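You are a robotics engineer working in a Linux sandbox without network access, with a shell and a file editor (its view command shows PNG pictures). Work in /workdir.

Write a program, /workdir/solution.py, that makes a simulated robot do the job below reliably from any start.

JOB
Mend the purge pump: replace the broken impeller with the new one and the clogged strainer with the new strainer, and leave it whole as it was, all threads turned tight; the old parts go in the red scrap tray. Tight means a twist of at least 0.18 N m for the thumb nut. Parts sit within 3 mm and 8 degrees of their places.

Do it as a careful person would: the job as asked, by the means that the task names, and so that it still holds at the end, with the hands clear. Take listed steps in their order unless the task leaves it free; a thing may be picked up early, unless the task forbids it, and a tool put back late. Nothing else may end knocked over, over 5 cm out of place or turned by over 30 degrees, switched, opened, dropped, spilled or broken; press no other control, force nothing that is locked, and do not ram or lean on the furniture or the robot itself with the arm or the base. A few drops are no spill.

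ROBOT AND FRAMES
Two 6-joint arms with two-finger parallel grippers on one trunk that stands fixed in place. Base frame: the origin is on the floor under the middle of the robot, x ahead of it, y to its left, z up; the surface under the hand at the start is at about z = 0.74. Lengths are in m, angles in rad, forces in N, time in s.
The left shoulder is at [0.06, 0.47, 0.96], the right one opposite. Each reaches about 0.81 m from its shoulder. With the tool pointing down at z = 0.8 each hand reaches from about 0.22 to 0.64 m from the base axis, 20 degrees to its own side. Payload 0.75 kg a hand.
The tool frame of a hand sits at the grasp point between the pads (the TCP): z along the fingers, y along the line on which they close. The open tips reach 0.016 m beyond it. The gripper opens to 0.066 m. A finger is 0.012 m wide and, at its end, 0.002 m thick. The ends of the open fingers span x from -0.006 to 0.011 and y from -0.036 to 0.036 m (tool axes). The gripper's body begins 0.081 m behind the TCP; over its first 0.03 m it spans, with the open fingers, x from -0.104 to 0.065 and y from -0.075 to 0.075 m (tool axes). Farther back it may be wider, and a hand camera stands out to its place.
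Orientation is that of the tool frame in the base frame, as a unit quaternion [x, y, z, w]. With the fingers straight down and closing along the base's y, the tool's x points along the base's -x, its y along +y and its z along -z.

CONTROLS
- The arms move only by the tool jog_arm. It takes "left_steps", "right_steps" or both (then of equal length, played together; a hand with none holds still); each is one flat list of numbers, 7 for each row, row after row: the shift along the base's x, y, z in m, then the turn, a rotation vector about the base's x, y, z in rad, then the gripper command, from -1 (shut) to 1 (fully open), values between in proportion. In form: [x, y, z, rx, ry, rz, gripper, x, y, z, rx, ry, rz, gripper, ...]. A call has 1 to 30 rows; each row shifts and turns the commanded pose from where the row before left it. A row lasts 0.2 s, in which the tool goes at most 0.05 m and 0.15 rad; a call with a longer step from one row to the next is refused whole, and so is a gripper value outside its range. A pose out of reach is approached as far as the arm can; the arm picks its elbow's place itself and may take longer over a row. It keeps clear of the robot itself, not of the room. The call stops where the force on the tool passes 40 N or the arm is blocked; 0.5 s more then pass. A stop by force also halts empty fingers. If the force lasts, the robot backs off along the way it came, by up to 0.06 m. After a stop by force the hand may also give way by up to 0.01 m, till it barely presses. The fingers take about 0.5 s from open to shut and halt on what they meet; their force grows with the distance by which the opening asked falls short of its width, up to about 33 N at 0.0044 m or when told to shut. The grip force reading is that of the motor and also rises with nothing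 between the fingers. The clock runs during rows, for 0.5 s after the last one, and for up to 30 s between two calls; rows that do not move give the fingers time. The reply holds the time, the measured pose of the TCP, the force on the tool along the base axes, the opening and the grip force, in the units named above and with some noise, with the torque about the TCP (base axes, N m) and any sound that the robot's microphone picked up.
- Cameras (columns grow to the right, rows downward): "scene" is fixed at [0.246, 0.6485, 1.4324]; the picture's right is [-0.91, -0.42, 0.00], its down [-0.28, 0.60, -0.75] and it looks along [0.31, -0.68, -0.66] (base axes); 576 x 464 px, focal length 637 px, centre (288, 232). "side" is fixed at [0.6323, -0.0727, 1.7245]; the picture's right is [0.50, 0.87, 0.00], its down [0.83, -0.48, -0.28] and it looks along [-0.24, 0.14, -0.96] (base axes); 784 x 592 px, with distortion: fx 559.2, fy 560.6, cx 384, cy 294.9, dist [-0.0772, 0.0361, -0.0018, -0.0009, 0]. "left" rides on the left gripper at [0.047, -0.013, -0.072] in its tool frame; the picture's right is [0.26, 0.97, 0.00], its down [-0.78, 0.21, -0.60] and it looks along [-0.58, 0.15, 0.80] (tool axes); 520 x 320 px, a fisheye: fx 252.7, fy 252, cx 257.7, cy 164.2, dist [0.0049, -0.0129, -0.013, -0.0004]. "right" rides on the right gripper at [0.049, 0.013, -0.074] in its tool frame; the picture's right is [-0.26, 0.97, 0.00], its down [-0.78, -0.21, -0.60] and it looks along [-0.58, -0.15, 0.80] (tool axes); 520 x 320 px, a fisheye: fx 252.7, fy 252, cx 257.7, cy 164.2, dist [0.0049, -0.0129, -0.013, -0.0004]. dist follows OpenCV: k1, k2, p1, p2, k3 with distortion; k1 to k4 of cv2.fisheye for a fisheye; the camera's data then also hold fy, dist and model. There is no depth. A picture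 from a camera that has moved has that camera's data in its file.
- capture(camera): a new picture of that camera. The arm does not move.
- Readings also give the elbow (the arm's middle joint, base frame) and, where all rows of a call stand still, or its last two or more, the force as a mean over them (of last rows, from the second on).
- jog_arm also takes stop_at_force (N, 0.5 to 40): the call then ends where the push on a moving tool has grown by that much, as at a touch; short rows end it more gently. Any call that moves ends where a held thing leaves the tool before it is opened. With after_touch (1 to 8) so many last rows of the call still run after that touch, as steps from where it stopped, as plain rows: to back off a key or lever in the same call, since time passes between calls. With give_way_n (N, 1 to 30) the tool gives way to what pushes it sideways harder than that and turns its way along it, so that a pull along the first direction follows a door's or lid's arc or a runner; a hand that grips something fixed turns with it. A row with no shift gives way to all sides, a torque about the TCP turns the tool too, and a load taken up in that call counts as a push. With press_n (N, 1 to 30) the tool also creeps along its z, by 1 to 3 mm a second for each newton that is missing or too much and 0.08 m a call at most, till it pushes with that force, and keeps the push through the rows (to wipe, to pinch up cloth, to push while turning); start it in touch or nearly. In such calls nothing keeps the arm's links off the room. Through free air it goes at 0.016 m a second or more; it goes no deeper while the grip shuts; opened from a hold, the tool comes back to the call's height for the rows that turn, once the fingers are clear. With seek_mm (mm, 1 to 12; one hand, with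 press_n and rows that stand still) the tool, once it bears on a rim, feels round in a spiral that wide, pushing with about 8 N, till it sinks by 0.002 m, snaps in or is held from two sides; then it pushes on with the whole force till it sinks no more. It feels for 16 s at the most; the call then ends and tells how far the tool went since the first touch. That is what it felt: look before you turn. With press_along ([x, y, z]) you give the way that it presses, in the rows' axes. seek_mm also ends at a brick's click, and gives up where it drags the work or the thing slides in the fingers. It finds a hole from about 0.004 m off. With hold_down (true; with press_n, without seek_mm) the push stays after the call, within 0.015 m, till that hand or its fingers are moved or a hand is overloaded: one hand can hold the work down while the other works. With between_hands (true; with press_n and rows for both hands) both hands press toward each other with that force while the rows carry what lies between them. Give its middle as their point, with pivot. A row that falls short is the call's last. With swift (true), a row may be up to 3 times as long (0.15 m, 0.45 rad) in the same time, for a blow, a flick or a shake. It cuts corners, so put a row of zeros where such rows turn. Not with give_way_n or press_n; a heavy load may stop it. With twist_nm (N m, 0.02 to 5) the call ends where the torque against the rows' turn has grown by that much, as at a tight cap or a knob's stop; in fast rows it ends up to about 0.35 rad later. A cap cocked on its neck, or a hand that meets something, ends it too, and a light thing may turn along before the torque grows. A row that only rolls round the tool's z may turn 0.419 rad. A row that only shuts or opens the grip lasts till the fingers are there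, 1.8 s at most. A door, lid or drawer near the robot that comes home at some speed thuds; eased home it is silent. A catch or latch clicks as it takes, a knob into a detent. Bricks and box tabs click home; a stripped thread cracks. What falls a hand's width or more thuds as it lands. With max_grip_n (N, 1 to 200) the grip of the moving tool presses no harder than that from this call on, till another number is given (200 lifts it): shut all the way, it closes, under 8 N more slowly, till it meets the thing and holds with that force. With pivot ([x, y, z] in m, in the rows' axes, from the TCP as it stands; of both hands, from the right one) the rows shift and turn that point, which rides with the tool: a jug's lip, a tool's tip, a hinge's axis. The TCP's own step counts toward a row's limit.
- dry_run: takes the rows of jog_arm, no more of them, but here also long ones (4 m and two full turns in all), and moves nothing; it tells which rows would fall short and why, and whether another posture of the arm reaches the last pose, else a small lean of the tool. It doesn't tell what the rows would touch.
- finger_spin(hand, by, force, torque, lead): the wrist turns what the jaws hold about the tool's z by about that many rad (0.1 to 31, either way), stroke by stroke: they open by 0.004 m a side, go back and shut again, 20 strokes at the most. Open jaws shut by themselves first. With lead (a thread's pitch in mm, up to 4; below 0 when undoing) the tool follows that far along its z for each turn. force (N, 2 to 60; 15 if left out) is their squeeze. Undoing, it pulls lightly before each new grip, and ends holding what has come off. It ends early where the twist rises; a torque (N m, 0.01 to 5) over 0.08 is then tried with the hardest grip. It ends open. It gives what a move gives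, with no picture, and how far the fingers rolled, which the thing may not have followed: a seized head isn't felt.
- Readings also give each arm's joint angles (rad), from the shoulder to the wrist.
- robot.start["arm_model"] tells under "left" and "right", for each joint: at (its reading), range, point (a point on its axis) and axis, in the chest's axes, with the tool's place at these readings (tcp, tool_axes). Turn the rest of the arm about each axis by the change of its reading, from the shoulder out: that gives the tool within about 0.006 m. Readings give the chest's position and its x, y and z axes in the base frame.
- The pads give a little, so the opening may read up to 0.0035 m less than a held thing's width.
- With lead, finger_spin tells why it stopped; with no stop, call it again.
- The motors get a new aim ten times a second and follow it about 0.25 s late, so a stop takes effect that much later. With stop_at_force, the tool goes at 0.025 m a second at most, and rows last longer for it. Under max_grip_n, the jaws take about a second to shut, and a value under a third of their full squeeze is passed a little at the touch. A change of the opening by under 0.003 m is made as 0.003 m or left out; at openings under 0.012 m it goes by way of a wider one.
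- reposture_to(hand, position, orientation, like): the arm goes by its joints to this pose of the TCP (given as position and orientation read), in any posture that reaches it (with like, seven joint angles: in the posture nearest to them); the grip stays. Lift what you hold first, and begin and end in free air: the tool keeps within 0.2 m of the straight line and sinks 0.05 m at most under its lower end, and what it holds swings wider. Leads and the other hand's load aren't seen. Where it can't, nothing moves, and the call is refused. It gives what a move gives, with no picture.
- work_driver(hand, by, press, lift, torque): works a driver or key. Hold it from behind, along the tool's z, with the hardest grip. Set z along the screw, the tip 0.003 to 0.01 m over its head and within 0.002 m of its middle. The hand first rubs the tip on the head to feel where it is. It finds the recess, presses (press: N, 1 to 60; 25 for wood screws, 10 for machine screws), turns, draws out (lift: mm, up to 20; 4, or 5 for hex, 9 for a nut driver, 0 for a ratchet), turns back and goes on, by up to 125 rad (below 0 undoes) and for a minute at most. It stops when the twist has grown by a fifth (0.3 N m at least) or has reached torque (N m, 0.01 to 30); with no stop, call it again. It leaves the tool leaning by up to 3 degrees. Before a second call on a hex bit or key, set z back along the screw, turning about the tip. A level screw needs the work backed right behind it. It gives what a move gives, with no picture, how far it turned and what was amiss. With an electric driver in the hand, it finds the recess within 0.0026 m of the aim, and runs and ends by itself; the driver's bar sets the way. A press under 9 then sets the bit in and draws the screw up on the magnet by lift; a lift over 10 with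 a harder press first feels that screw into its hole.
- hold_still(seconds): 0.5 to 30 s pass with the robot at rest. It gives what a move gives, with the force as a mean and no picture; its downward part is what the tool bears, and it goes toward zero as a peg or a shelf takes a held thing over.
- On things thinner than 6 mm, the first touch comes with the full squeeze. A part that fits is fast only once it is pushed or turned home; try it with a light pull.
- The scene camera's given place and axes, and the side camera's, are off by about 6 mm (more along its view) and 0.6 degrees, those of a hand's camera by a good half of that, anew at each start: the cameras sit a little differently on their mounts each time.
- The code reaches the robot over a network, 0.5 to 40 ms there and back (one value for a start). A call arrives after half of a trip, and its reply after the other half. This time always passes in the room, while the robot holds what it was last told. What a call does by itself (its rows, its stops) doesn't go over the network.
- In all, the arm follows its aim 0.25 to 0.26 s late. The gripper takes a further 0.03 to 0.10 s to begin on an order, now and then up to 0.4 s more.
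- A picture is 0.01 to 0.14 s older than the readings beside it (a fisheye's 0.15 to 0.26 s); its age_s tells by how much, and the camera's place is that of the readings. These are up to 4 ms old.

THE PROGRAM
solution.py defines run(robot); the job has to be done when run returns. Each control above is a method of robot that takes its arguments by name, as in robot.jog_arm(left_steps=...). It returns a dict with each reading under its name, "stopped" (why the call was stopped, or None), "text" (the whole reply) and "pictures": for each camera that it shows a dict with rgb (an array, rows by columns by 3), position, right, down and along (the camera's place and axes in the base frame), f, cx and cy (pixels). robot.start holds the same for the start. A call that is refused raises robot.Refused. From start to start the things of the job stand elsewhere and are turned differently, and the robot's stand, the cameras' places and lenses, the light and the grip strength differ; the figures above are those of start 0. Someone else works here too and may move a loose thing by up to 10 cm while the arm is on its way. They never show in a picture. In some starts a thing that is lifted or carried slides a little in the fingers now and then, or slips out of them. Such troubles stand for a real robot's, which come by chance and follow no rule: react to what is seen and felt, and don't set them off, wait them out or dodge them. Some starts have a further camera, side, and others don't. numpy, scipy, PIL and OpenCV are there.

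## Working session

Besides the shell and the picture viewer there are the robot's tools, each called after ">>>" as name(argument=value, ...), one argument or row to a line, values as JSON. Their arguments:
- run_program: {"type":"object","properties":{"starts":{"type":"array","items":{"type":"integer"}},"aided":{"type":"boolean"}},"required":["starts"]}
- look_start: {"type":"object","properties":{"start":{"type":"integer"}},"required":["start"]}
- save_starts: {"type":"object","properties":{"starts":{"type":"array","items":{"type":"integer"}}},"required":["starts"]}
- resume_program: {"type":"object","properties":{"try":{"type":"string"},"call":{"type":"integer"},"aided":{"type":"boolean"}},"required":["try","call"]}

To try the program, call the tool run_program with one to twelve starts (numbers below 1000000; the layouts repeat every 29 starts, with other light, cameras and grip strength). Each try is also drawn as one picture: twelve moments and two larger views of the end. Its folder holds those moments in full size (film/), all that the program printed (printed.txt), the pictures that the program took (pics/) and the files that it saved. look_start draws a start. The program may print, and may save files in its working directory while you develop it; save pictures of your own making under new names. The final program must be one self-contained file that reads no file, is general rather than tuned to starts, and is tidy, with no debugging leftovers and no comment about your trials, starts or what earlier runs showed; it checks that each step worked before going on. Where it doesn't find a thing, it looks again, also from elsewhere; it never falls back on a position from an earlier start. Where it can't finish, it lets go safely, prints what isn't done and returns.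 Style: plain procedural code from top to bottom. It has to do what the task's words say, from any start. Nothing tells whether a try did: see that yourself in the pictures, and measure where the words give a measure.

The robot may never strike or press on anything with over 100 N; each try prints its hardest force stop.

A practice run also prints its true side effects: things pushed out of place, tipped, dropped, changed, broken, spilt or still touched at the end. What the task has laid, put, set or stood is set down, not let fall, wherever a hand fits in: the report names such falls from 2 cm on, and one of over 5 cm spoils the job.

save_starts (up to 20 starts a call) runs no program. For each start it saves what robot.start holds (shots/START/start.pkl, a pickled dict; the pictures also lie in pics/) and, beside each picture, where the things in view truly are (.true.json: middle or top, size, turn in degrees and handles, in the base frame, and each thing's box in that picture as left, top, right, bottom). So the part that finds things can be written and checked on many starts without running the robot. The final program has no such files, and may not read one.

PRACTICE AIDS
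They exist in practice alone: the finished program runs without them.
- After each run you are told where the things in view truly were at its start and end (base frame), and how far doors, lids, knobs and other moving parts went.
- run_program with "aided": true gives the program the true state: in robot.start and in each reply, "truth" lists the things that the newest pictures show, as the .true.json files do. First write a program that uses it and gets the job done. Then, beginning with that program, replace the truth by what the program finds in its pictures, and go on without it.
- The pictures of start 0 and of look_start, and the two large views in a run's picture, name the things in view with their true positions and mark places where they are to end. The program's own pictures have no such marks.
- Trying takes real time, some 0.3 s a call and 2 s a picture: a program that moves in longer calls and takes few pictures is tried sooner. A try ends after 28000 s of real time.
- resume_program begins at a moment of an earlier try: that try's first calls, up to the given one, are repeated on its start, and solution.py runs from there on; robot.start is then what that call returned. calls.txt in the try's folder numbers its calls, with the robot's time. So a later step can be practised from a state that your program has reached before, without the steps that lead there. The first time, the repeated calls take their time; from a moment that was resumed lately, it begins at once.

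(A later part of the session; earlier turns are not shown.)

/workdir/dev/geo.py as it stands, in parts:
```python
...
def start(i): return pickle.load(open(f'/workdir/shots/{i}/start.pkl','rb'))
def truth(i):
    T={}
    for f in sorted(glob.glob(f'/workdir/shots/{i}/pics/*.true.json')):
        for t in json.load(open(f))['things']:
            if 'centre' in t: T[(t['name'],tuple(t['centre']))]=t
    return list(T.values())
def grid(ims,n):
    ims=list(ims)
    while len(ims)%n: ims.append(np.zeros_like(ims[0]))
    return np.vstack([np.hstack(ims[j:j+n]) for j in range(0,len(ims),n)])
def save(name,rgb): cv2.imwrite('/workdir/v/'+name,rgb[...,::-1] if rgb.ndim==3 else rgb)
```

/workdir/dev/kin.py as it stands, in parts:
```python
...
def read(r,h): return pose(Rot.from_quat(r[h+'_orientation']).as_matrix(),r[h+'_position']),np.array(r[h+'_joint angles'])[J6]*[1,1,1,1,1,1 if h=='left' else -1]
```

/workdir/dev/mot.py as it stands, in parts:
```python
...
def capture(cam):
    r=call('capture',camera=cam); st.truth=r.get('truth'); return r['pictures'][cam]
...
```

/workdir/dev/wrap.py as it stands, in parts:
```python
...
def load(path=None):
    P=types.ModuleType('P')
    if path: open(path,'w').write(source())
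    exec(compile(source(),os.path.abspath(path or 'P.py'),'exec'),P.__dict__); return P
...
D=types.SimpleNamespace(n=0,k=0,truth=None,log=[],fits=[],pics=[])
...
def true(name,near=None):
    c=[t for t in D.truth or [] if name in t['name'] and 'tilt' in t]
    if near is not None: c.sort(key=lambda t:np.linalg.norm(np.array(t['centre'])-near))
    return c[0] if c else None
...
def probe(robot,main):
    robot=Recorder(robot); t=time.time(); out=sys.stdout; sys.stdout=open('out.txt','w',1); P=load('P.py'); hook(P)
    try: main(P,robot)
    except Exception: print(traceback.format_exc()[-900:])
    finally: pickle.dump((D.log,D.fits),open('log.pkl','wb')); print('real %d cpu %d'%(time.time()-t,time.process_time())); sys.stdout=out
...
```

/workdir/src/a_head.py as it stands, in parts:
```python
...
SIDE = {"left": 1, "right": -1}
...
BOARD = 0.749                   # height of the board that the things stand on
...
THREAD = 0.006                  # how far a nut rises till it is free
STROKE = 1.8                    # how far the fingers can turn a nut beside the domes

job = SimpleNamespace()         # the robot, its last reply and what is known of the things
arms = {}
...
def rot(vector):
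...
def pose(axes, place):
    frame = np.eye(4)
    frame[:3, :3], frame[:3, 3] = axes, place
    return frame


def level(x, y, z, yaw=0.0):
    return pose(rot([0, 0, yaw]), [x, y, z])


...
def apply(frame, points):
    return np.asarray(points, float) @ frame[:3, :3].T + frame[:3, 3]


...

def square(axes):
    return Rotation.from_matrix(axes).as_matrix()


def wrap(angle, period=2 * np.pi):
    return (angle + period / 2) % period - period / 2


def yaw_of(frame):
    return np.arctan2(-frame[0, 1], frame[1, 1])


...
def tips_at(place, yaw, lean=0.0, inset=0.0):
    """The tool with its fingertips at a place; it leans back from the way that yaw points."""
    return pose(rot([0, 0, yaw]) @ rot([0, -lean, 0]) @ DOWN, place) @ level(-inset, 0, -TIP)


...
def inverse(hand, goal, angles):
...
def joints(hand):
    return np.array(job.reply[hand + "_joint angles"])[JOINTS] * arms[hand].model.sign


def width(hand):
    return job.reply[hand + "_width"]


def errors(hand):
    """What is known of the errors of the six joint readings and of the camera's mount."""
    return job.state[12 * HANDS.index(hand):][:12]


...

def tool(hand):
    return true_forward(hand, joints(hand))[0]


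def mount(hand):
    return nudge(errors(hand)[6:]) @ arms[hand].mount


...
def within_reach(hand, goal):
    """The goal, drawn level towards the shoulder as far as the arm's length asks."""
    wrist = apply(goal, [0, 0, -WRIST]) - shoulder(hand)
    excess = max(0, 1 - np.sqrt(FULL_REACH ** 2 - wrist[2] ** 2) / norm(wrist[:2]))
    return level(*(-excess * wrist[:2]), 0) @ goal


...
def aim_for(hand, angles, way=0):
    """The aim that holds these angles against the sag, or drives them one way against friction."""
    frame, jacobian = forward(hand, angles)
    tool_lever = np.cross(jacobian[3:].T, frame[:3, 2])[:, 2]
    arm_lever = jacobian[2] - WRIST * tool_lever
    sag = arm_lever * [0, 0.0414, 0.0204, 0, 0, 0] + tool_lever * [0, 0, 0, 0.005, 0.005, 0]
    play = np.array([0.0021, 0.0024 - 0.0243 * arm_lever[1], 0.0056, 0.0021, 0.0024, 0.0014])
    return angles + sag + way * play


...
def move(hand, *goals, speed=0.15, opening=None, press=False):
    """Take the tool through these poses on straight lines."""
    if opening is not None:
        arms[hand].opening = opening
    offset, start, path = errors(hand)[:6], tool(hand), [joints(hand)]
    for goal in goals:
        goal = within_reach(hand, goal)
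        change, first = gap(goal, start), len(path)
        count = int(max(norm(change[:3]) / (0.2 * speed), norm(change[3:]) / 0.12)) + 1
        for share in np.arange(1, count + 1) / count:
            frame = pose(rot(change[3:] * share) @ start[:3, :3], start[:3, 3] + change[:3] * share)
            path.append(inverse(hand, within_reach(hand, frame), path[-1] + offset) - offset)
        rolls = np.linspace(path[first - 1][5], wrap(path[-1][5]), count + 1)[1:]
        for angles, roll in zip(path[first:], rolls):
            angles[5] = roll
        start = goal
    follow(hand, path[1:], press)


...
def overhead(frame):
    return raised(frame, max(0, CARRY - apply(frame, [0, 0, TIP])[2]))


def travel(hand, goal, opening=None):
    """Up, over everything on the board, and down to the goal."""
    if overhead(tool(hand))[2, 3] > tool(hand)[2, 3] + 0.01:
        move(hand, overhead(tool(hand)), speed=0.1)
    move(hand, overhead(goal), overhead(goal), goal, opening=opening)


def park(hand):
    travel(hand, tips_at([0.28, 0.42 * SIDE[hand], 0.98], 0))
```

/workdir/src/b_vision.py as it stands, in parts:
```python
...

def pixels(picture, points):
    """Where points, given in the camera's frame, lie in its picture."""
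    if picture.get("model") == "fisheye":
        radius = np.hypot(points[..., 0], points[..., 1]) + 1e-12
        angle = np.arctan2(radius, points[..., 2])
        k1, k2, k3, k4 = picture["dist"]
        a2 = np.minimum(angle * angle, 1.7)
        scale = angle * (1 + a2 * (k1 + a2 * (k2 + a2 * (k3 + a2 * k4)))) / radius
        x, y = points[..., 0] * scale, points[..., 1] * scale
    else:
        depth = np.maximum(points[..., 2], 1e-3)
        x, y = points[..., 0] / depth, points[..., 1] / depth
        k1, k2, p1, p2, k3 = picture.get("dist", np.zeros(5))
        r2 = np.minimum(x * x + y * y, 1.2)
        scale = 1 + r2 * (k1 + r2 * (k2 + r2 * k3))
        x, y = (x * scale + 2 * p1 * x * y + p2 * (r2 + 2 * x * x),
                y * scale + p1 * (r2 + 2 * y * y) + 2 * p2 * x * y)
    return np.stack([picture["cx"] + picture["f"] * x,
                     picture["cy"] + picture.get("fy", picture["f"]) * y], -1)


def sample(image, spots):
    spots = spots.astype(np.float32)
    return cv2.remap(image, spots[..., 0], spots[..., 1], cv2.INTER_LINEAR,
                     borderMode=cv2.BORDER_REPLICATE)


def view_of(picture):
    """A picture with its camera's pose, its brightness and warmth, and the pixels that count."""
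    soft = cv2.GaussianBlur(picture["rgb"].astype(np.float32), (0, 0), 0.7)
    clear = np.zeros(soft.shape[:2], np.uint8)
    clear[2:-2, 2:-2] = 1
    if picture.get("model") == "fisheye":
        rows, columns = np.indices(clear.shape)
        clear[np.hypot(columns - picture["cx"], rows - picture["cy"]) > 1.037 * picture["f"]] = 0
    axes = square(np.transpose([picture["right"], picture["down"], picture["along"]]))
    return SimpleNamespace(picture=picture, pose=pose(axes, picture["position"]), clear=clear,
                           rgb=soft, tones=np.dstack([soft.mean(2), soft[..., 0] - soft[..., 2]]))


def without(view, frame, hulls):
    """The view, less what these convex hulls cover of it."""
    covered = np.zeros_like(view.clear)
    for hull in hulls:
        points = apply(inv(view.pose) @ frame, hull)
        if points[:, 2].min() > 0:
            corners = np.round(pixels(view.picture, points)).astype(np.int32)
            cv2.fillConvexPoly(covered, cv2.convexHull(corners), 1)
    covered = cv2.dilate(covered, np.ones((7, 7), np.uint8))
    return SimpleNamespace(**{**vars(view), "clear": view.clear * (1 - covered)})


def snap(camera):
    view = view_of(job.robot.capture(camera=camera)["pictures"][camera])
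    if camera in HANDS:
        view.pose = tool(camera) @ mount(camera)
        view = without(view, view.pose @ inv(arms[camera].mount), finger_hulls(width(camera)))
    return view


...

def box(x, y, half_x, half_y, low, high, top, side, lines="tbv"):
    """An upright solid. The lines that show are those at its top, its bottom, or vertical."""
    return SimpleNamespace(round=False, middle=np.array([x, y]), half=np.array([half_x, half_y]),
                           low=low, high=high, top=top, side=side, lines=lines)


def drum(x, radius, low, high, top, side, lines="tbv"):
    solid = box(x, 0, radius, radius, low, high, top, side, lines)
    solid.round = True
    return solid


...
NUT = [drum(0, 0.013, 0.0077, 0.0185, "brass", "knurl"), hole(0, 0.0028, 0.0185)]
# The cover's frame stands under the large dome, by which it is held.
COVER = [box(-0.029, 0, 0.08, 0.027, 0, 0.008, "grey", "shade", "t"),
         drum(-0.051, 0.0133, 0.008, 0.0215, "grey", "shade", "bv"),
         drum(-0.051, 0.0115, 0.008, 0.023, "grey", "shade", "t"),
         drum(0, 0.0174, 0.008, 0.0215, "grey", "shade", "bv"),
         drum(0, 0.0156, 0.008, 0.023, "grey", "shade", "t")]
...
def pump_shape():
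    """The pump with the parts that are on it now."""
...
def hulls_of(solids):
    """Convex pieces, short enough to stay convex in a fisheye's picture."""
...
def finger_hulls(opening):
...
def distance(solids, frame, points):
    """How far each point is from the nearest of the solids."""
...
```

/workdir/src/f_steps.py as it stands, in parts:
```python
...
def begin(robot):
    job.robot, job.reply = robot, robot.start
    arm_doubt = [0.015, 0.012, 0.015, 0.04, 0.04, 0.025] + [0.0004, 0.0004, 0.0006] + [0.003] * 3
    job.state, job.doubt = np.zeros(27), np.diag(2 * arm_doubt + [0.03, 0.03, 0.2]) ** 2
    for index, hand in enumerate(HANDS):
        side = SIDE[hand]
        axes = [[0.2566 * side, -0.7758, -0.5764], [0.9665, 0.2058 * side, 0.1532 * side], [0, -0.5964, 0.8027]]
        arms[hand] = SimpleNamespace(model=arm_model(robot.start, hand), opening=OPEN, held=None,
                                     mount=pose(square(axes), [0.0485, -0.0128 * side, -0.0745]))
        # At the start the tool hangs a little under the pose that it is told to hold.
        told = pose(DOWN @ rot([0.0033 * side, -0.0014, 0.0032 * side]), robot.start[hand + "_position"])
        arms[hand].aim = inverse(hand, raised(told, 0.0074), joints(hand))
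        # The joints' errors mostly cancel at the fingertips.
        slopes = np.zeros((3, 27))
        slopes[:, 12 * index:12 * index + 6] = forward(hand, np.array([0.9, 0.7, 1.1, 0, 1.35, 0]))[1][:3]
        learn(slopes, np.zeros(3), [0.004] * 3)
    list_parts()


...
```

```bash
cd /workdir; cp -r src dev/src_v1; python3 - <<'E'
p='src/a_head.py'; s=open(p).read()
s=s.replace('''STROKE = 1.8                    # how far the fingers can turn a nut beside the domes
''','''STROKE = 1.8                    # how far the fingers can turn a nut beside the domes
TWIST = 0.24                    # the nuts are turned on till they take this torque
''')
s=s.replace('''def square(axes):''','''def partway(frame, change, share):
    return pose(rot(change[3:] * share) @ frame[:3, :3], frame[:3, 3] + change[:3] * share)


def square(axes):''')
s=s.replace('''def tool(hand):''','''def true_inverse(hand, goal, angles):
    offset = errors(hand)[:6]
    return inverse(hand, within_reach(hand, goal), angles + offset) - offset


def tool(hand):''')
s=s.replace('''    offset, start, path = errors(hand)[:6], tool(hand), [joints(hand)]
''','''    start, path = tool(hand), [joints(hand)]
''').replace('''            frame = pose(rot(change[3:] * share) @ start[:3, :3], start[:3, 3] + change[:3] * share)
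            path.append(inverse(hand, within_reach(hand, frame), path[-1] + offset) - offset)
''','''            path.append(true_inverse(hand, partway(start, change, share), path[-1]))
''')
s=s.replace('''    sag = arm_lever * [0, 0.0414, 0.0204, 0, 0, 0] + tool_lever * [0, 0, 0, 0.005, 0.005, 0]
    play = np.array([0.0021, 0.0024 - 0.0243 * arm_lever[1], 0.0056, 0.0021, 0.0024, 0.0014])
    return angles + sag + way * play
''','''    sag = arm_lever * [0, 0.0414, 0.0204, 0, 0, 0] + tool_lever * [0, 0, 0, 0.005, 0.005, 0]
    play = np.array([0.0021, 0.0024 - 0.0243 * arm_lever[1], 0.0056, 0.0021, 0.0024, 0.0014])
    return angles + sag + way * play + arms[hand].load * (jacobian[2] / 220 + 0.033 * way * play)
''')
s=s[:s.index('def travel(')]+'''def travel(hand, goal, opening=None):
    """Up, over everything on the board, and down to the goal; the other hand makes way first."""
    if job.working not in (hand, None):
        park(job.working)
    job.working = hand
    if overhead(tool(hand))[2, 3] > tool(hand)[2, 3] + 0.01:
        move(hand, overhead(tool(hand)), speed=0.1)
    move(hand, overhead(goal), overhead(goal), goal, opening=opening)


def park(hand):
    travel(hand, tips_at([0.28, 0.42 * SIDE[hand], 0.98], 0))
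    job.working = None


'''
open(p,'w').write(s)
p='src/b_vision.py'; s=open(p).read()
a=s.index("# The cover's frame"); b=s.index('TRAY =')
s=s[:a]+'''COVER = [box(0, 0, 0.08, 0.027, 0, 0.008, "grey", "shade", "t"),
         drum(-0.022, 0.0133, 0.008, 0.0215, "grey", "shade", "bv"),
         drum(-0.022, 0.0115, 0.008, 0.023, "grey", "shade", "t"),
         drum(0.029, 0.0174, 0.008, 0.0215, "grey", "shade", "bv"),
         drum(0.029, 0.0156, 0.008, 0.023, "grey", "shade", "t")]
'''+s[b:]
s=s.replace('''        view = without(view, view.pose @ inv(arms[camera].mount), finger_hulls(width(camera)))
    return view''','''XX''')
a=s.index('def snap(');b=s.index('XX')+2
s=s[:a]+'''def snap(hand):
    view = view_of(job.robot.capture(camera=hand)["pictures"][hand])
    view.pose = tool(hand) @ mount(hand)
    return without(view, view.pose @ inv(arms[hand].mount), finger_hulls(width(hand)))'''+s[b:]
a=s.index('def pixels(');b=s.index('def sample(')
s=s[:a]+'''def pixels(picture, points):
    """Where points, given in a hand camera's frame, lie in its picture."""
    radius = np.hypot(points[..., 0], points[..., 1]) + 1e-12
    angle = np.arctan2(radius, points[..., 2])
    k1, k2, k3, k4 = picture["dist"]
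    a2 = np.minimum(angle * angle, 1.7)
    scale = angle * (1 + a2 * (k1 + a2 * (k2 + a2 * (k3 + a2 * k4)))) / radius
    return np.stack([picture["cx"] + picture["f"] * points[..., 0] * scale,
                     picture["cy"] + picture["fy"] * points[..., 1] * scale], -1)


'''+s[b:]
a=s.index('def view_of(');b=s.index('def without(')
s=s[:a]+'''def view_of(picture):
    """A picture with its brightness and warmth, and the pixels that count."""
    soft = cv2.GaussianBlur(picture["rgb"].astype(np.float32), (0, 0), 0.7)
    clear = np.zeros(soft.shape[:2], np.uint8)
    clear[2:-2, 2:-2] = 1
    rows, columns = np.indices(clear.shape)
    clear[np.hypot(columns - picture["cx"], rows - picture["cy"]) > 1.037 * picture["f"]] = 0
    return SimpleNamespace(picture=picture, clear=clear, rgb=soft,
                           tones=np.dstack([soft.mean(2), soft[..., 0] - soft[..., 2]]))


'''+s[b:]
open(p,'w').write(s)
E
cat > src/d_survey.py <<'E'
# ---------------------------------------------------------------- searching

# What a thing looks like from afar: a patch, and the mix of colours in which it stands out.
PALE, DARK, WARM, RED = (-0.5, 0, 1), (0.3, 0, -1), (1.5, 0, -1.5), (1, -1, 0)
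PATCHES = {"pump": (box(0, 0, 0.078, 0.026, 0, 0.072, "any", "any"), PALE),
           "board": (box(0, 0, 0.313, 0.166, 0, 0, "any", "any"), WARM),
           "scrap tray": (box(0, 0, 0.062, 0.052, 0, 0.016, "any", "any"), RED),
           "cover": (COVER[0], PALE),
           "left nut": (NUT[0], DARK),
           "right nut": (NUT[0], DARK),
           "broken impeller": (drum(0, 0.02, 0, 0.007, "any", "any"), DARK),
           "clogged strainer": (drum(0, 0.012, 0, 0.02, "any", "any"), DARK),
           "new impeller": (drum(0, 0.02, 0, 0.007, "any", "any"), PALE),
           "new strainer": (drum(0, 0.012, 0, 0.02, "any", "any"), PALE)}


def lattice(low_x, high_x, half_y, step):
    x, y = np.meshgrid(np.arange(low_x, high_x + 1e-6, step), np.arange(-half_y, half_y + 1e-6, step))
    return np.dstack([x, y, 0 * x])


TABLE = lattice(0.1, 0.76, 0.57, 0.003) + [0, 0, BOARD]


def standing_out(view, patch, mix, yaws):
    """How much the patch stands out from a plain surround, at each yaw and each place."""
    spots = pixels(view.picture, apply(inv(view.pose), TABLE + [0, 0, patch.high]))
    tone = np.log(sample(view.rgb, spots) + 8) @ np.float32(mix)
    sums = np.dstack([tone ** 0, tone, tone ** 2]) * sample(view.clear, spots)[..., None]
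    half = 0.003 * np.ceil((norm(patch.half) + 0.02) / 0.003)
    scores = []
    for yaw in yaws:
        away = distance([patch], level(0, 0, 0, yaw), lattice(-half, half, half, 0.003))
        inner, outer = (cv2.filter2D(sums, -1, area / area.sum(), borderType=cv2.BORDER_CONSTANT)
                        for area in (away == 0, (away > 0.007) & (away < 0.018)))
        share = np.minimum(inner[..., 0], outer[..., 0])
        inner, outer = (area / np.maximum(area[..., :1], 0.05) for area in (inner, outer))
        spread = np.sqrt(np.maximum(outer[..., 2] - outer[..., 1] ** 2, 0))
        scores.append(share * np.maximum(inner[..., 1] - outer[..., 1] - 0.7 * spread, 0))
    return np.array(scores)


def spot(views, name, known=(), where=1.0):
    """The likeliest pose of a thing in the views, other than on the known solids, and its score."""
    patch, mix = PATCHES[name]
    yaws = [0.0] if patch.round else -np.pi / 2 + np.linspace(-1, 1, 25) * min(1.5, 0.13 / patch.half[0])
    total = 0
    for view in views:
        for solids, frame in known:
            view = without(view, frame, hulls_of(solids))
        total = total + standing_out(view, patch, mix, yaws) ** 3
    total = np.cbrt(total) * where
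    turn, *place = np.unravel_index(total.argmax(), total.shape)
    return level(*TABLE[tuple(place)], yaws[turn]), total.max()


E
python3 - <<'E'
p='/workdir/src/f_steps.py'; s=open(p).read()
s=s.replace("job.robot, job.reply = robot, robot.start","job.robot, job.reply, job.working = robot, robot.start, None").replace("held=None,","held=None, load=0,")
open(p,'w').write(s)
E
cat > solution.py <<'E'
import sys; sys.path.insert(0,'/workdir/dev')
from wrap import *
def run(robot): probe(robot,main)
def main(P,robot):
    P.begin(robot); j=P.job; V=[]
    for k in P.HANDS: P.park(k)
    for h in P.HANDS:
        for x,y in ((.24,.24),(.33,.07),(.45,.22)):
            P.travel(h,P.tips_at([x,y*P.SIDE[h],1.0],0),opening=P.OPEN); v=P.snap(h); V.append(dict(picture=v.picture,pose=v.pose,clear=np.packbits(v.clear)))
    pickle.dump((V,robot.start['truth']),open('views.pkl','wb'))
E
```

```text
(no output)
```

>>> run_program(
  starts=[9,12,21,33,19,58],
  aided=true,
)

```text
start 9: the program ran to its end; ended at 27 s after 15 calls; force stops 0; side effects: none; picture: runs/016_start9/film.png
truly, at the start (base frame, m): purge pump body middle [0.442, -0.044, 0.793], turned -76.0 degrees; new impeller middle [0.577, -0.013, 0.762], turned -95.0 degrees; new strainer middle [0.436, 0.181, 0.763], turned 74.0 degrees; pump cover middle [0.442, -0.044, 0.826], turned -76.0 degrees; thumb nut middle [0.426, 0.02, 0.832], turned -76.0 degrees; thumb nut middle [0.458, -0.108, 0.832], turned -76.0 degrees; red scrap tray top [0.55, -0.255, 0.753], turned -90.0 degrees; purge pump parts board middle [0.48, -0.02, 0.744], turned -90.0 degrees; red scrap tray middle [0.55, -0.255, 0.761], turned -90.0 degrees; red long-sleeved top middle [0.55, 0.398, 0.768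], its own corners (two of the hem, then the upper outer ends) [[0.563, 0.314, 0.744], [0.519, 0.323, 0.741], [0.477, 0.402, 0.755], [0.548, 0.458, 0.755]], the middle of its top edge [0.469, 0.419, 0.753], 15% lying open; folded teal t-shirt middle [0.423, -0.458, 0.771], turned -89.0 degrees; folded teal t-shirt middle [0.416, -0.453, 0.75], turned -91.0 degrees
truly, at the end (base frame, m): purge pump body middle [0.442, -0.044, 0.793], turned -76.0 degrees; new impeller middle [0.577, -0.013, 0.762], turned -95.0 degrees; new strainer middle [0.436, 0.181, 0.763], turned 74.0 degrees; pump cover middle [0.442, -0.044, 0.826], turned -76.0 degrees; thumb nut middle [0.426, 0.02, 0.832], turned -76.0 degrees; thumb nut middle [0.458, -0.108, 0.832], turned -76.0 degrees; red scrap tray top [0.55, -0.255, 0.753], turned -90.0 degrees; red scrap tray middle [0.55, -0.255, 0.761], turned -90.0 degrees; purge pump parts board middle [0.48, -0.02, 0.744], turned -90.0 degrees; folded teal t-shirt middle [0.423, -0.458, 0.771], turned -89.0 degrees; red long-sleeved top middle [0.55, 0.398, 0.768], its own corners (two of the hem, then the upper outer ends) [[0.563, 0.314, 0.744], [0.519, 0.323, 0.741], [0.477, 0.402, 0.755], [0.548, 0.458, 0.755]], the middle of its top edge [0.469, 0.419, 0.753], 15% lying open; folded teal t-shirt middle [0.416, -0.453, 0.75], turned -91.0 degrees; yellow t-shirt middle [0.643, -0.445, 0.769], its own corners (two of the hem, then the upper outer ends) [[0.692, -0.465, 0.742], [0.626, -0.46, 0.741], [0.558, -0.465, 0.741], [0.709, -0.407, 0.741]], the middle of its top edge [0.589, -0.43, 0.762], 20% lying open

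start 12: the program ran to its end; ended at 27 s after 15 calls; force stops 0; side effects: none; picture: runs/016_start12/film.png
truly, at the start (base frame, m): purge pump body middle [0.424, 0.036, 0.793], turned -46.0 degrees; new impeller middle [0.51, 0.279, 0.762], turned 0.0 degrees; new strainer middle [0.293, 0.079, 0.763], turned -176.0 degrees; pump cover middle [0.424, 0.036, 0.826], turned -46.0 degrees; thumb nut middle [0.378, 0.083, 0.832], turned -46.0 degrees; thumb nut middle [0.47, -0.011, 0.832], turned -46.0 degrees; red scrap tray top [0.45, -0.155, 0.753], turned -90.0 degrees; purge pump parts board middle [0.38, 0.08, 0.744], turned -90.0 degrees; red scrap tray middle [0.45, -0.155, 0.761], turned -90.0 degrees; folded teal t-shirt middle [0.323, -0.358, 0.771], turned -89.0 degrees; folded teal t-shirt middle [0.317, -0.352, 0.75], turned -91.0 degrees; yellow t-shirt middle [0.544, -0.345, 0.769], its own corners (two of the hem, then the upper outer ends) [[0.592, -0.365, 0.742], [0.526, -0.359, 0.741], [0.458, -0.365, 0.741], [0.609, -0.307, 0.741]], the middle of its top edge [0.489, -0.33, 0.762], 20% lying open
truly, at the end (base frame, m): purge pump body middle [0.424, 0.036, 0.793], turned -46.0 degrees; new impeller middle [0.51, 0.279, 0.762], turned 0.0 degrees; new strainer middle [0.293, 0.079, 0.763], turned -176.0 degrees; pump cover middle [0.424, 0.036, 0.826], turned -46.0 degrees; thumb nut middle [0.378, 0.083, 0.832], turned -46.0 degrees; thumb nut middle [0.47, -0.011, 0.832], turned -46.0 degrees; red scrap tray top [0.45, -0.155, 0.753], turned -90.0 degrees; red scrap tray middle [0.45, -0.155, 0.761], turned -90.0 degrees; yellow t-shirt middle [0.544, -0.345, 0.769], its own corners (two of the hem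, then the upper outer ends) [[0.592, -0.365, 0.742], [0.526, -0.359, 0.741], [0.458, -0.365, 0.741], [0.609, -0.307, 0.741]], the middle of its top edge [0.489, -0.33, 0.762], 20% lying open; red long-sleeved top middle [0.45, 0.498, 0.768], its own corners (two of the hem, then the upper outer ends) [[0.463, 0.414, 0.744], [0.419, 0.423, 0.741], [0.377, 0.502, 0.755], [0.448, 0.558, 0.755]], the middle of its top edge [0.369, 0.519, 0.753], 15% lying open; folded teal t-shirt middle [0.323, -0.358, 0.771], turned -89.0 degrees; folded teal t-shirt middle [0.317, -0.352, 0.75], turned -91.0 degrees; purge pump parts board middle [0.38, 0.08, 0.744], turned -90.0 degrees

start 21: the program ran to its end; ended at 27 s after 15 calls; force stops 0; side effects: none; picture: runs/016_start21/film.png
truly, at the start (base frame, m): purge pump body middle [0.471, 0.042, 0.793], turned -90.0 degrees; new impeller middle [0.617, 0.235, 0.762], turned -166.0 degrees; new strainer middle [0.457, 0.173, 0.763], turned 89.0 degrees; pump cover middle [0.471, 0.042, 0.826], turned -90.0 degrees; thumb nut middle [0.471, 0.108, 0.832], turned -90.0 degrees; thumb nut middle [0.471, -0.024, 0.832], turned -90.0 degrees; red scrap tray top [0.55, -0.155, 0.753], turned -90.0 degrees; purge pump parts board middle [0.48, 0.08, 0.744], turned -90.0 degrees; red scrap tray middle [0.55, -0.155, 0.761], turned -90.0 degrees; folded teal t-shirt middle [0.423, -0.358, 0.771], turned -89.0 degrees; folded teal t-shirt middle [0.417, -0.353, 0.75], turned -91.0 degrees; red long-sleeved top middle [0.55, 0.498, 0.768], its own corners (two of the hem, then the upper outer ends) [[0.563, 0.414, 0.744], [0.519, 0.423, 0.741], [0.477, 0.502, 0.755], [0.548, 0.558, 0.755]], the middle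 of its top edge [0.469, 0.519, 0.753], 15% lying open
truly, at the end (base frame, m): purge pump body middle [0.471, 0.042, 0.793], turned -90.0 degrees; new impeller middle [0.617, 0.235, 0.762], turned -166.0 degrees; new strainer middle [0.457, 0.173, 0.763], turned 89.0 degrees; pump cover middle [0.471, 0.042, 0.826], turned -90.0 degrees; thumb nut middle [0.471, 0.108, 0.832], turned -90.0 degrees; thumb nut middle [0.471, -0.024, 0.832], turned -90.0 degrees; red scrap tray top [0.55, -0.155, 0.753], turned -90.0 degrees; folded teal t-shirt middle [0.423, -0.358, 0.771], turned -89.0 degrees; red scrap tray middle [0.55, -0.155, 0.761], turned -90.0 degrees; folded teal t-shirt middle [0.417, -0.353, 0.75], turned -91.0 degrees; yellow t-shirt middle [0.643, -0.345, 0.769], its own corners (two of the hem, then the upper outer ends) [[0.692, -0.365, 0.742], [0.626, -0.36, 0.741], [0.558, -0.365, 0.741], [0.709, -0.307, 0.741]], the middle of its top edge [0.589, -0.33, 0.762], 20% lying open; red long-sleeved top middle [0.55, 0.498, 0.768], its own corners (two of the hem, then the upper outer ends) [[0.563, 0.414, 0.744], [0.519, 0.423, 0.741], [0.477, 0.502, 0.755], [0.548, 0.558, 0.755]], the middle of its top edge [0.469, 0.519, 0.753], 15% lying open; purge pump parts board middle [0.48, 0.08, 0.744], turned -90.0 degrees

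start 33: the program ran to its end; ended at 26 s after 15 calls; force stops 0; side effects: none; picture: runs/016_start33/film.png
truly, at the start (base frame, m): purge pump body middle [0.397, -0.006, 0.793], turned -97.0 degrees; new impeller middle [0.547, 0.239, 0.762], turned -50.0 degrees; new strainer middle [0.339, 0.178, 0.763], turned -176.0 degrees; pump cover middle [0.397, -0.006, 0.826], turned -97.0 degrees; thumb nut middle [0.405, 0.06, 0.832], turned -97.0 degrees; thumb nut middle [0.389, -0.071, 0.832], turned -97.0 degrees; red scrap tray top [0.5, -0.205, 0.753], turned -90.0 degrees; red scrap tray middle [0.5, -0.205, 0.761], turned -90.0 degrees; purge pump parts board middle [0.43, 0.03, 0.744], turned -90.0 degrees; folded teal t-shirt middle [0.373, -0.408, 0.771], turned -89.0 degrees; folded teal t-shirt middle [0.367, -0.403, 0.75], turned -91.0 degrees; yellow t-shirt middle [0.593, -0.395, 0.769], its own corners (two of the hem, then the upper outer ends) [[0.642, -0.415, 0.742], [0.576, -0.41, 0.741], [0.508, -0.415, 0.741], [0.659, -0.357, 0.741]], the middle of its top edge [0.539, -0.38, 0.762], 20% lying open; red long-sleeved top middle [0.5, 0.448, 0.768], its own corners (two of the hem, then the upper outer ends) [[0.513, 0.364, 0.744], [0.469, 0.373, 0.741], [0.427, 0.452, 0.755], [0.498, 0.508, 0.755]], the middle of its top edge [0.419, 0.469, 0.753], 15% lying open; purge pump leaflet middle [0.791, -0.091, 0.873], turned -90.0 degrees
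truly, at the end (base frame, m): purge pump body middle [0.397, -0.006, 0.793], turned -97.0 degrees; new impeller middle [0.547, 0.239, 0.762], turned -50.0 degrees; new strainer middle [0.339, 0.178, 0.763], turned -176.0 degrees; pump cover middle [0.397, -0.006, 0.826], turned -97.0 degrees; thumb nut middle [0.405, 0.06, 0.832], turned -97.0 degrees; thumb nut middle [0.389, -0.071, 0.832], turned -97.0 degrees; red scrap tray top [0.5, -0.205, 0.753], turned -90.0 degrees; red scrap tray middle [0.5, -0.205, 0.761], turned -90.0 degrees; red long-sleeved top middle [0.5, 0.448, 0.768], its own corners (two of the hem, then the upper outer ends) [[0.513, 0.364, 0.744], [0.469, 0.373, 0.741], [0.427, 0.452, 0.755], [0.498, 0.508, 0.755]], the middle of its top edge [0.419, 0.469, 0.753], 15% lying open; folded teal t-shirt middle [0.373, -0.408, 0.771], turned -89.0 degrees; folded teal t-shirt middle [0.367, -0.403, 0.75], turned -91.0 degrees; yellow t-shirt middle [0.593, -0.395, 0.769], its own corners (two of the hem, then the upper outer ends) [[0.642, -0.415, 0.742], [0.576, -0.41, 0.741], [0.508, -0.415, 0.741], [0.659, -0.357, 0.741]], the middle of its top edge [0.539, -0.38, 0.762], 20% lying open; purge pump parts board middle [0.43, 0.03, 0.744], turned -90.0 degrees; purge pump leaflet middle [0.791, -0.091, 0.873], turned -90.0 degrees

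start 19: the program ran to its end; ended at 27 s after 15 calls; force stops 0; side effects: none; picture: runs/016_start19/film.png
truly, at the start (base frame, m): purge pump body middle [0.316, -0.088, 0.793], turned -80.0 degrees; new impeller middle [0.476, 0.102, 0.762], turned -95.0 degrees; new strainer middle [0.36, 0.045, 0.763], turned -90.0 degrees; pump cover middle [0.316, -0.088, 0.826], turned -80.0 degrees; thumb nut middle [0.304, -0.023, 0.832], turned -80.0 degrees; thumb nut middle [0.328, -0.153, 0.832], turned -80.0 degrees; red scrap tray top [0.487, -0.066, 0.753], turned 92.0 degrees; red long-sleeved top middle [0.45, 0.298, 0.768], its own corners (two of the hem, then the upper outer ends) [[0.463, 0.214, 0.744], [0.419, 0.223, 0.741], [0.377, 0.302, 0.755], [0.448, 0.358, 0.755]], the middle of its top edge [0.369, 0.319, 0.753], 15% lying open; purge pump parts board middle [0.38, -0.12, 0.744], turned -90.0 degrees; red scrap tray middle [0.487, -0.066, 0.761], turned 92.0 degrees
truly, at the end (base frame, m): purge pump body middle [0.316, -0.088, 0.793], turned -80.0 degrees; new impeller middle [0.476, 0.102, 0.762], turned -95.0 degrees; new strainer middle [0.36, 0.045, 0.763], turned -90.0 degrees; pump cover middle [0.316, -0.088, 0.826], turned -80.0 degrees; thumb nut middle [0.304, -0.023, 0.832], turned -80.0 degrees; thumb nut middle [0.328, -0.153, 0.832], turned -80.0 degrees; red scrap tray top [0.487, -0.066, 0.753], turned 92.0 degrees; purge pump parts board middle [0.38, -0.12, 0.744], turned -90.0 degrees; red long-sleeved top middle [0.45, 0.298, 0.768], its own corners (two of the hem, then the upper outer ends) [[0.463, 0.214, 0.744], [0.419, 0.223, 0.741], [0.377, 0.302, 0.755], [0.448, 0.358, 0.755]],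 the middle of its top edge [0.369, 0.319, 0.753], 15% lying open; red scrap tray middle [0.487, -0.066, 0.761], turned 92.0 degrees; purge pump leaflet middle [0.8, -0.157, 0.873], turned -106.0 degrees; yellow t-shirt middle [0.543, -0.545, 0.769], its own corners (two of the hem, then the upper outer ends) [[0.592, -0.565, 0.742], [0.526, -0.56, 0.741], [0.458, -0.565, 0.741], [0.609, -0.507, 0.741]], the middle of its top edge [0.489, -0.53, 0.762], 20% lying open; folded teal t-shirt middle [0.323, -0.558, 0.771], turned -89.0 degrees; folded teal t-shirt middle [0.316, -0.553, 0.75], turned -91.0 degrees

start 58: the program ran to its end; ended at 27 s after 15 calls; force stops 0; side effects: none; picture: runs/016_start58/film.png
truly, at the start (base frame, m): purge pump body middle [0.377, 0.006, 0.793], turned -70.0 degrees; new impeller middle [0.442, 0.201, 0.762], turned -112.0 degrees; new strainer middle [0.416, -0.16, 0.763], turned -87.0 degrees; pump cover middle [0.377, 0.006, 0.826], turned -70.0 degrees; thumb nut middle [0.355, 0.068, 0.832], turned -70.0 degrees; thumb nut middle [0.399, -0.056, 0.832], turned -70.0 degrees; red scrap tray top [0.557, -0.109, 0.753], turned 28.0 degrees; purge pump parts board middle [0.43, -0.02, 0.744], turned -90.0 degrees; folded teal t-shirt middle [0.373, -0.458, 0.771], turned -89.0 degrees; red scrap tray middle [0.557, -0.109, 0.761], turned 28.0 degrees; folded teal t-shirt middle [0.367, -0.452, 0.75], turned -91.0 degrees; yellow t-shirt middle [0.594, -0.445, 0.769], its own corners (two of the hem, then the upper outer ends) [[0.642, -0.465, 0.742], [0.576, -0.459, 0.741], [0.508, -0.465, 0.741], [0.659, -0.407, 0.741]], the middle of its top edge [0.539, -0.43, 0.762], 20% lying open;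 red long-sleeved top middle [0.5, 0.398, 0.768], its own corners (two of the hem, then the upper outer ends) [[0.513, 0.314, 0.744], [0.469, 0.323, 0.741], [0.427, 0.402, 0.755], [0.498, 0.458, 0.755]], the middle of its top edge [0.419, 0.419, 0.753], 15% lying open
truly, at the end (base frame, m): purge pump body middle [0.377, 0.006, 0.793], turned -70.0 degrees; new impeller middle [0.442, 0.201, 0.762], turned -112.0 degrees; new strainer middle [0.416, -0.16, 0.763], turned -87.0 degrees; pump cover middle [0.377, 0.006, 0.826], turned -70.0 degrees; thumb nut middle [0.355, 0.068, 0.832], turned -70.0 degrees; thumb nut middle [0.399, -0.056, 0.832], turned -70.0 degrees; red scrap tray top [0.557, -0.109, 0.753], turned 28.0 degrees; red scrap tray middle [0.557, -0.109, 0.761], turned 28.0 degrees; red long-sleeved top middle [0.5, 0.398, 0.768], its own corners (two of the hem, then the upper outer ends) [[0.513, 0.314, 0.744], [0.469, 0.323, 0.741], [0.427, 0.402, 0.755], [0.498, 0.458, 0.755]], the middle of its top edge [0.419, 0.419, 0.753], 15% lying open; purge pump parts board middle [0.43, -0.02, 0.744], turned -90.0 degrees; folded teal t-shirt middle [0.373, -0.458, 0.771], turned -89.0 degrees; folded teal t-shirt middle [0.367, -0.452, 0.75], turned -91.0 degrees; yellow t-shirt middle [0.594, -0.445, 0.769], its own corners (two of the hem, then the upper outer ends) [[0.642, -0.465, 0.742], [0.576, -0.459, 0.741], [0.508, -0.465, 0.741], [0.659, -0.407, 0.741]], the middle of its top edge [0.539, -0.43, 0.762], 20% lying open
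```

```bash
cd /workdir; cat > dev/sv.py <<'E'
import sys; sys.path.insert(0,'/workdir/dev')
from wrap import *
import geo
P=load()
def test(tag,S,V,T):
    D.truth=T; j=P.job; s=tag; t0=time.process_time()
    def rep(name,tn,f,sc):
        t=true(tn)
        if t is None: return ' %s ?'%name[:4]
        return ' | %s %.2f %3d %3d'%(name[-8:][:4],sc,*((f[:2,3]-t['centre'][:2])*1000))+('' if 'new' in name else ' %3d'%np.degrees(P.wrap(P.yaw_of(f)-np.radians(t['yaw']),np.pi)))
    f,sc=P.spot(V,'board'); s+=rep('board','board',f,sc)
    on=P.distance([P.PATCHES['board'][0]],f,P.TABLE)<.001
    f,sc=P.spot(V,'pump',where=on); s+=rep('pump','body',f,sc); known=[(P.pump_shape(),f)]
    for p in [j.tray]+j.new:
        f,sc=P.spot(V,p.name,known,np.where(on,1,.3)); s+=rep(p.name,p.name,f,sc); known.append((p.shape,f))
    s+=' | rest %.2f %.2f'%(P.spot(V,'new strainer',known,on)[1],P.spot(V,'left nut',known,on)[1])
    print(s,'%.1fs'%(time.process_time()-t0))
for r in sorted(glob.glob('/workdir/runs/016_*')):
    i=int(r.split('start')[-1]); S=geo.start(i); P.begin(types.SimpleNamespace(start=S))
    V,T=pickle.load(open(r+'/views.pkl','rb')); V=[view(P,v) for v in V]; test('%2d'%i,S,V,T)
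    if i==12:
        ims=[]
        for v in V:
            u=P.pixels(v.picture,P.apply(P.inv(v.pose),P.TABLE)); ims.append((P.sample(v.rgb,u)*P.sample(v.clear,u)[...,None]).astype(np.uint8).transpose(1,0,2)[::-1,::-1])
        geo.save('sv.png',geo.grid(ims,3))
E
python3 dev/sv.py
```

```text
12 | boar 0.32   0  -4  -1 | pump 0.16 -53 -272 -79 | rap  0.56  -7   5   0 | impe 0.31   1  -2 | stra 0.50  -3   0 | rest 0.14 0.80 10.3s
19 | boar 0.32  11 222   3 | pump 0.14 243 112  -2 | rap  0.46  12  -8  -2 | impe 0.21   2   6 | stra 0.43  19   0 | rest 0.25 0.93 10.1s
21 | boar 0.27  -1   4   0 | pump 0.12  22 -161  -7 | rap  0.31  30  -3  21 | impe 0.24 -156 -69 | stra 0.28   0 -136 | rest 0.23 0.97 9.6s
33 | boar 0.34   0   9   0 | pump 0.14 171 -83   6 | rap  0.53   0 -16   0 | impe 0.34  -2   4 | stra 0.46   1   8 | rest 0.28 0.97 9.5s
58 | boar 0.22  12 377  -7 | pump 0.08 -72 216  81 | rap  0.16 -69 460 -16 | impe 0.34   0 -14 | stra 0.20 -45 232 | rest 0.22 0.52 9.2s
 9 | boar 0.37   1  17   0 | pump 0.12  -2  29   0 | rap  0.73   9  12   0 | impe 0.29  -8  -7 | stra 0.60  -5  -6 | rest 0.38 0.22 9.7s
```

View /workdir/v/sv.png

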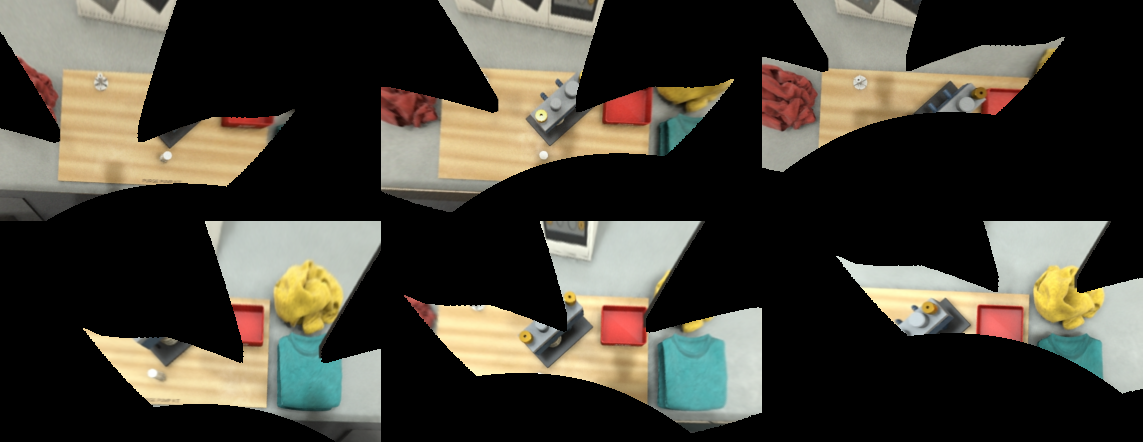

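```bash
cd /workdir; cat > src/d_survey.py <<'E'
# ---------------------------------------------------------------- searching

# What a thing looks like from afar: a patch, and the mix of colours in which it stands out.
PALE, DARK = (-0.5, 0, 1), (0.3, 0, -1)
PATCHES = {"pump": (box(0, 0, 0.09, 0.054, 0, 0.025), (-1, 0, 0)),
           "board": (box(0, 0, 0.311, 0.164, 0, 0), (1, 0, -1)),
           "scrap tray": (box(0, 0, 0.063, 0.053, 0, 0.016), (1, -1, 0)),
           "cover": (COVER[0], (-1, 0, 1)),
           "left nut": (NUT[0], DARK),
           "right nut": (NUT[0], DARK),
           "broken impeller": (drum(0, 0.02, 0, 0.007), DARK),
           "clogged strainer": (drum(0, 0.012, 0, 0.02), DARK),
           "new impeller": (drum(0, 0.02, 0, 0.007), (-0.9, 0, 1)),
           "new strainer": (drum(0, 0.012, 0, 0.02), PALE)}


def lattice(low_x, high_x, half_y, step):
    x, y = np.meshgrid(np.arange(low_x, high_x + 1e-6, step), np.arange(-half_y, half_y + 1e-6, step))
    return np.dstack([x, y, 0 * x])


TABLE = lattice(0.1, 0.76, 0.57, 0.003) + [0, 0, BOARD]


def standing_out(views, patch, mix, yaws):
    """How much the patch stands out from a plain surround, at each yaw and each place."""
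    tone = seen = 0
    for view in views:
        spots = pixels(view.picture, apply(inv(view.pose), TABLE + [0, 0, patch.high]))
        clear = sample(view.clear, spots)
        tone, seen = tone + clear * (np.log(sample(view.rgb, spots) + 8) @ mix), seen + clear
    tone = tone / np.maximum(seen, 1)
    sums = np.float32(np.dstack([seen > 0, tone, tone ** 2]))
    half, scores = 0.003 * np.ceil((norm(patch.half) + 0.02) / 0.003), []
    for yaw in yaws:
        away = distance([patch], level(0, 0, 0, yaw), lattice(-half, half, half, 0.003))
        inner, outer = (cv2.filter2D(sums, -1, area / area.sum(), borderType=cv2.BORDER_CONSTANT)
                        for area in (away == 0, (away > 0.007) & (away < 0.018)))
        share = np.minimum(inner[..., 0], outer[..., 0])
        inner, outer = (area / np.maximum(area[..., :1], 0.05) for area in (inner, outer))
        spread = np.sqrt(np.maximum(outer[..., 2] - outer[..., 1] ** 2, 0))
        scores.append(share * np.maximum(inner[..., 1] - outer[..., 1] - 0.5 * spread, 0))
    return np.array(scores)


def spot(views, name, known=(), odds=1.0):
    """The likeliest pose of a thing in the views, other than on the known solids, and its score."""
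    patch, mix = PATCHES[name]
    for solids, frame in known:
        views = [without(view, frame, hulls_of(solids)) for view in views]
    if patch.round:
        yaws = [0.0]
        scores = odds * np.cbrt(sum(standing_out([view], patch, mix, yaws) ** 3 for view in views))
    else:
        yaws = -np.pi / 2 + np.linspace(-1, 1, 31) * (0.3 if name == "board" else 1.52)
        scores = odds * standing_out(views, patch, mix, yaws)
    turn, *place = np.unravel_index(scores.argmax(), scores.shape)
    return level(*TABLE[tuple(place)], yaws[turn]), scores.max()


E
sed -i 's/def box(x, y, half_x, half_y, low, high, top, side, lines="tbv")/def box(x, y, half_x, half_y, low, high, top="any", side="any", lines="tbv")/; s/def drum(x, radius, low, high, top, side, lines="tbv")/def drum(x, radius, low, high, top="any", side="any", lines="tbv")/' src/b_vision.py
python3 - <<'E'
p='/workdir/dev/sv.py'; s=open(p).read()
s=s[:s.index('    if i==12')]+'''
for i in range(0,48,3):
    S=geo.start(i); P.begin(types.SimpleNamespace(start=S,capture=lambda camera:S)); test('s%2d'%i,S,[P.snap(h) for h in P.HANDS],geo.truth(i))
'''
open(p,'w').write(s)
E
python3 dev/sv.py
```

```text
Traceback (most recent call last):
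  File "/workdir/dev/sv.py", line 20, in <module>
    V,T=pickle.load(open(r+'/views.pkl','rb')); V=[view(P,v) for v in V]; test('%2d'%i,S,V,T)
                                                                          ~~~~^^^^^^^^^^^^^^^
  File "/workdir/dev/sv.py", line 13, in test
    f,sc=P.spot(V,'pump',where=on); s+=rep('pump','body',f,sc); known=[(P.pump_shape(),f)]
         ~~~~~~^^^^^^^^^^^^^^^^^^^
TypeError: spot() got an unexpected keyword argument 'where'
```

```bash
cd /workdir; sed -i 's/where=on/odds=on/' dev/sv.py; python3 dev/sv.py
```

```text
12 | boar 0.26   0  -1  -1 | pump 0.58  -5  -2   2 | rap  0.59  -7   2   0 | impe 0.36  -1  -5 | stra 0.43  -3   2 | rest 0.18 0.23 2.6s
19 | boar 0.21 101 276   0 | pump 0.48  12  -1   1 | rap  0.57  18  -5   3 | impe 0.35   5   6 | stra 0.43  19   0 | rest 0.20 0.48 2.5s
21 | boar 0.20   4   4   1 | pump 0.46  -4   0  -5 | rap  0.57   3   5   0 | impe 0.23 -135 -54 | stra 0.16  63 223 | rest 0.16 0.30 2.4s
33 | boar 0.20   0 -17   1 | pump 0.55  -5  -5   1 | rap  0.58   5 -10   0 | impe 0.42  -2   7 | stra 0.47   1   8 | rest 0.17 0.22 2.5s
58 | boar 0.15  84 -12   0 | pump 0.51 -12  -8   3 | rap  0.44  14  -4   3 | impe 0.47  -5 -14 | stra 0.45  -3 -22 | rest 0.26 0.35 2.8s
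 9 | boar 0.26  -4  -3   2 | pump 0.64 -14   5   3 | rap  0.62   6  12   0 | impe 0.37  -8  -7 | stra 0.61  -5  -6 | rest 0.39 0.41 2.6s
s 0 | boar 0.12  36 -21   9 | pump 0.48  -6  -8  -2 | rap  0.59   0  -7  -1 | impe 0.40 -11 -17 | stra 0.42   5  -7 | rest 0.18 0.24 2.2s
s 3 | boar 0.19 -23   3   2 | pump 0.54 -26   4   5 | rap  0.72 -15   4   0 | impe 0.27 -42  -4 | stra 0.32  -5  10 | rest 0.22 0.26 2.2s
s 6 | boar 0.20   6 -25   0 | pump 0.36 -34 -12  20 | rap  0.70  -6  20  -5 | impe 0.39  -1 -28 | stra 0.48   4 -18 | rest 0.24 0.49 2.2s
s 9 | boar 0.24  -4   8   2 | pump 0.71 -17  11   3 | rap  0.71   6  18   0 | impe 0.24 -128 232 | stra 0.40  -8  -6 | rest 0.18 0.22 2.2s
s12 | boar 0.19  11  -1   0 | pump 0.49 -11   3  -3 | rap  0.80 -10   0   0 | impe 0.32   1  -8 | stra 0.25   0   2 | rest 0.17 0.12 2.1s
s15 | boar 0.16 -16 -24  -2 | pump 0.52 -26  -6   2 | rap  0.63 -14  -8   5 | impe 0.25  -2  13 | stra 0.35 -21 -10 | rest 0.23 0.22 2.0s
s18 | boar 0.23  10  17  -1 | pump 0.52  -5   9   0 | rap  0.57  12  15   0 | impe 0.33  19  12 | stra 0.43  19  11 | rest 0.21 0.13 2.0s
s21 | boar 0.19   1   4   0 | pump 0.54 -10  12   0 | rap  0.70   3   5   0 | impe 0.17 -153 -42 | stra 0.14  18  49 | rest 0.12 0.19 2.0s
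s24 | boar 0.16  -4   3  -2 | pump 0.36 -14  12 -32 | rap  0.68 -13   0   1 | impe 0.30   7   7 | stra 0.42  10  11 | rest 0.21 0.70 2.0s
s27 | boar 0.12  -8 256   0 | pump 0.58 -14 -15   5 | rap  0.32 -48 593  81 | impe 0.35 -20 -21 | stra 0.54 -14 -21 | rest 0.14 0.47 2.0s
s30 | boar 0.15  24  -1   0 | pump 0.42  -7  -1  -9 | rap  0.82   5   2   5 | impe 0.31  17  -4 | stra 0.38  17  -3 | rest 0.29 0.15 2.0s
s33 | boar 0.10 165 -275  12 | pump 0.29 360 -251   6 | rap  0.65   2 -13   0 | impe 0.18 -95 -586 | stra 0.24  64 -162 | rest 0.24 0.85 1.9s
s36 | boar 0.17  30  -7  -3 | pump 0.57   1  -1   4 | rap  0.68  17  -6   0 | impe 0.22 -152 170 | stra 0.23  24   3 | rest 0.10 0.21 1.9s
s39 | boar 0.15 168 -401  16 | pump 0.12 265 -80 -82 | rap  0.57  17 -10   5 | impe 0.15 -69 -248 | stra 0.15 259 -494 | rest 0.12 0.33 1.9s
s42 | boar 0.14 192 -401  17 | pump 0.37  -1 -70  -5 | rap  0.45  38 -10   0 | impe 0.11  58 -419 | stra 0.14  35   7 | rest 0.12 0.35 1.9s
s45 | boar 0.19  -2  18  -1 | pump 0.60 -17   3   0 | rap  0.66 -15  10   5 | impe 0.23 -204 210 | stra 0.25   7   2 | rest 0.11 0.20 1.9s
```

```bash
cd /workdir; python3 - <<'E'
import sys; sys.path.insert(0,'/workdir/dev')
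from wrap import *
import geo
ims=[]
for i,ks in ((21,(0,1,2)),(58,(0,1,4))):
    V,T=pickle.load(open(f'runs/016_start{i}/views.pkl','rb')); ims+=[V[k]['picture']['rgb'] for k in ks]
geo.save('a.png',geo.grid(ims,3))
E
```

```text
(no output)
```

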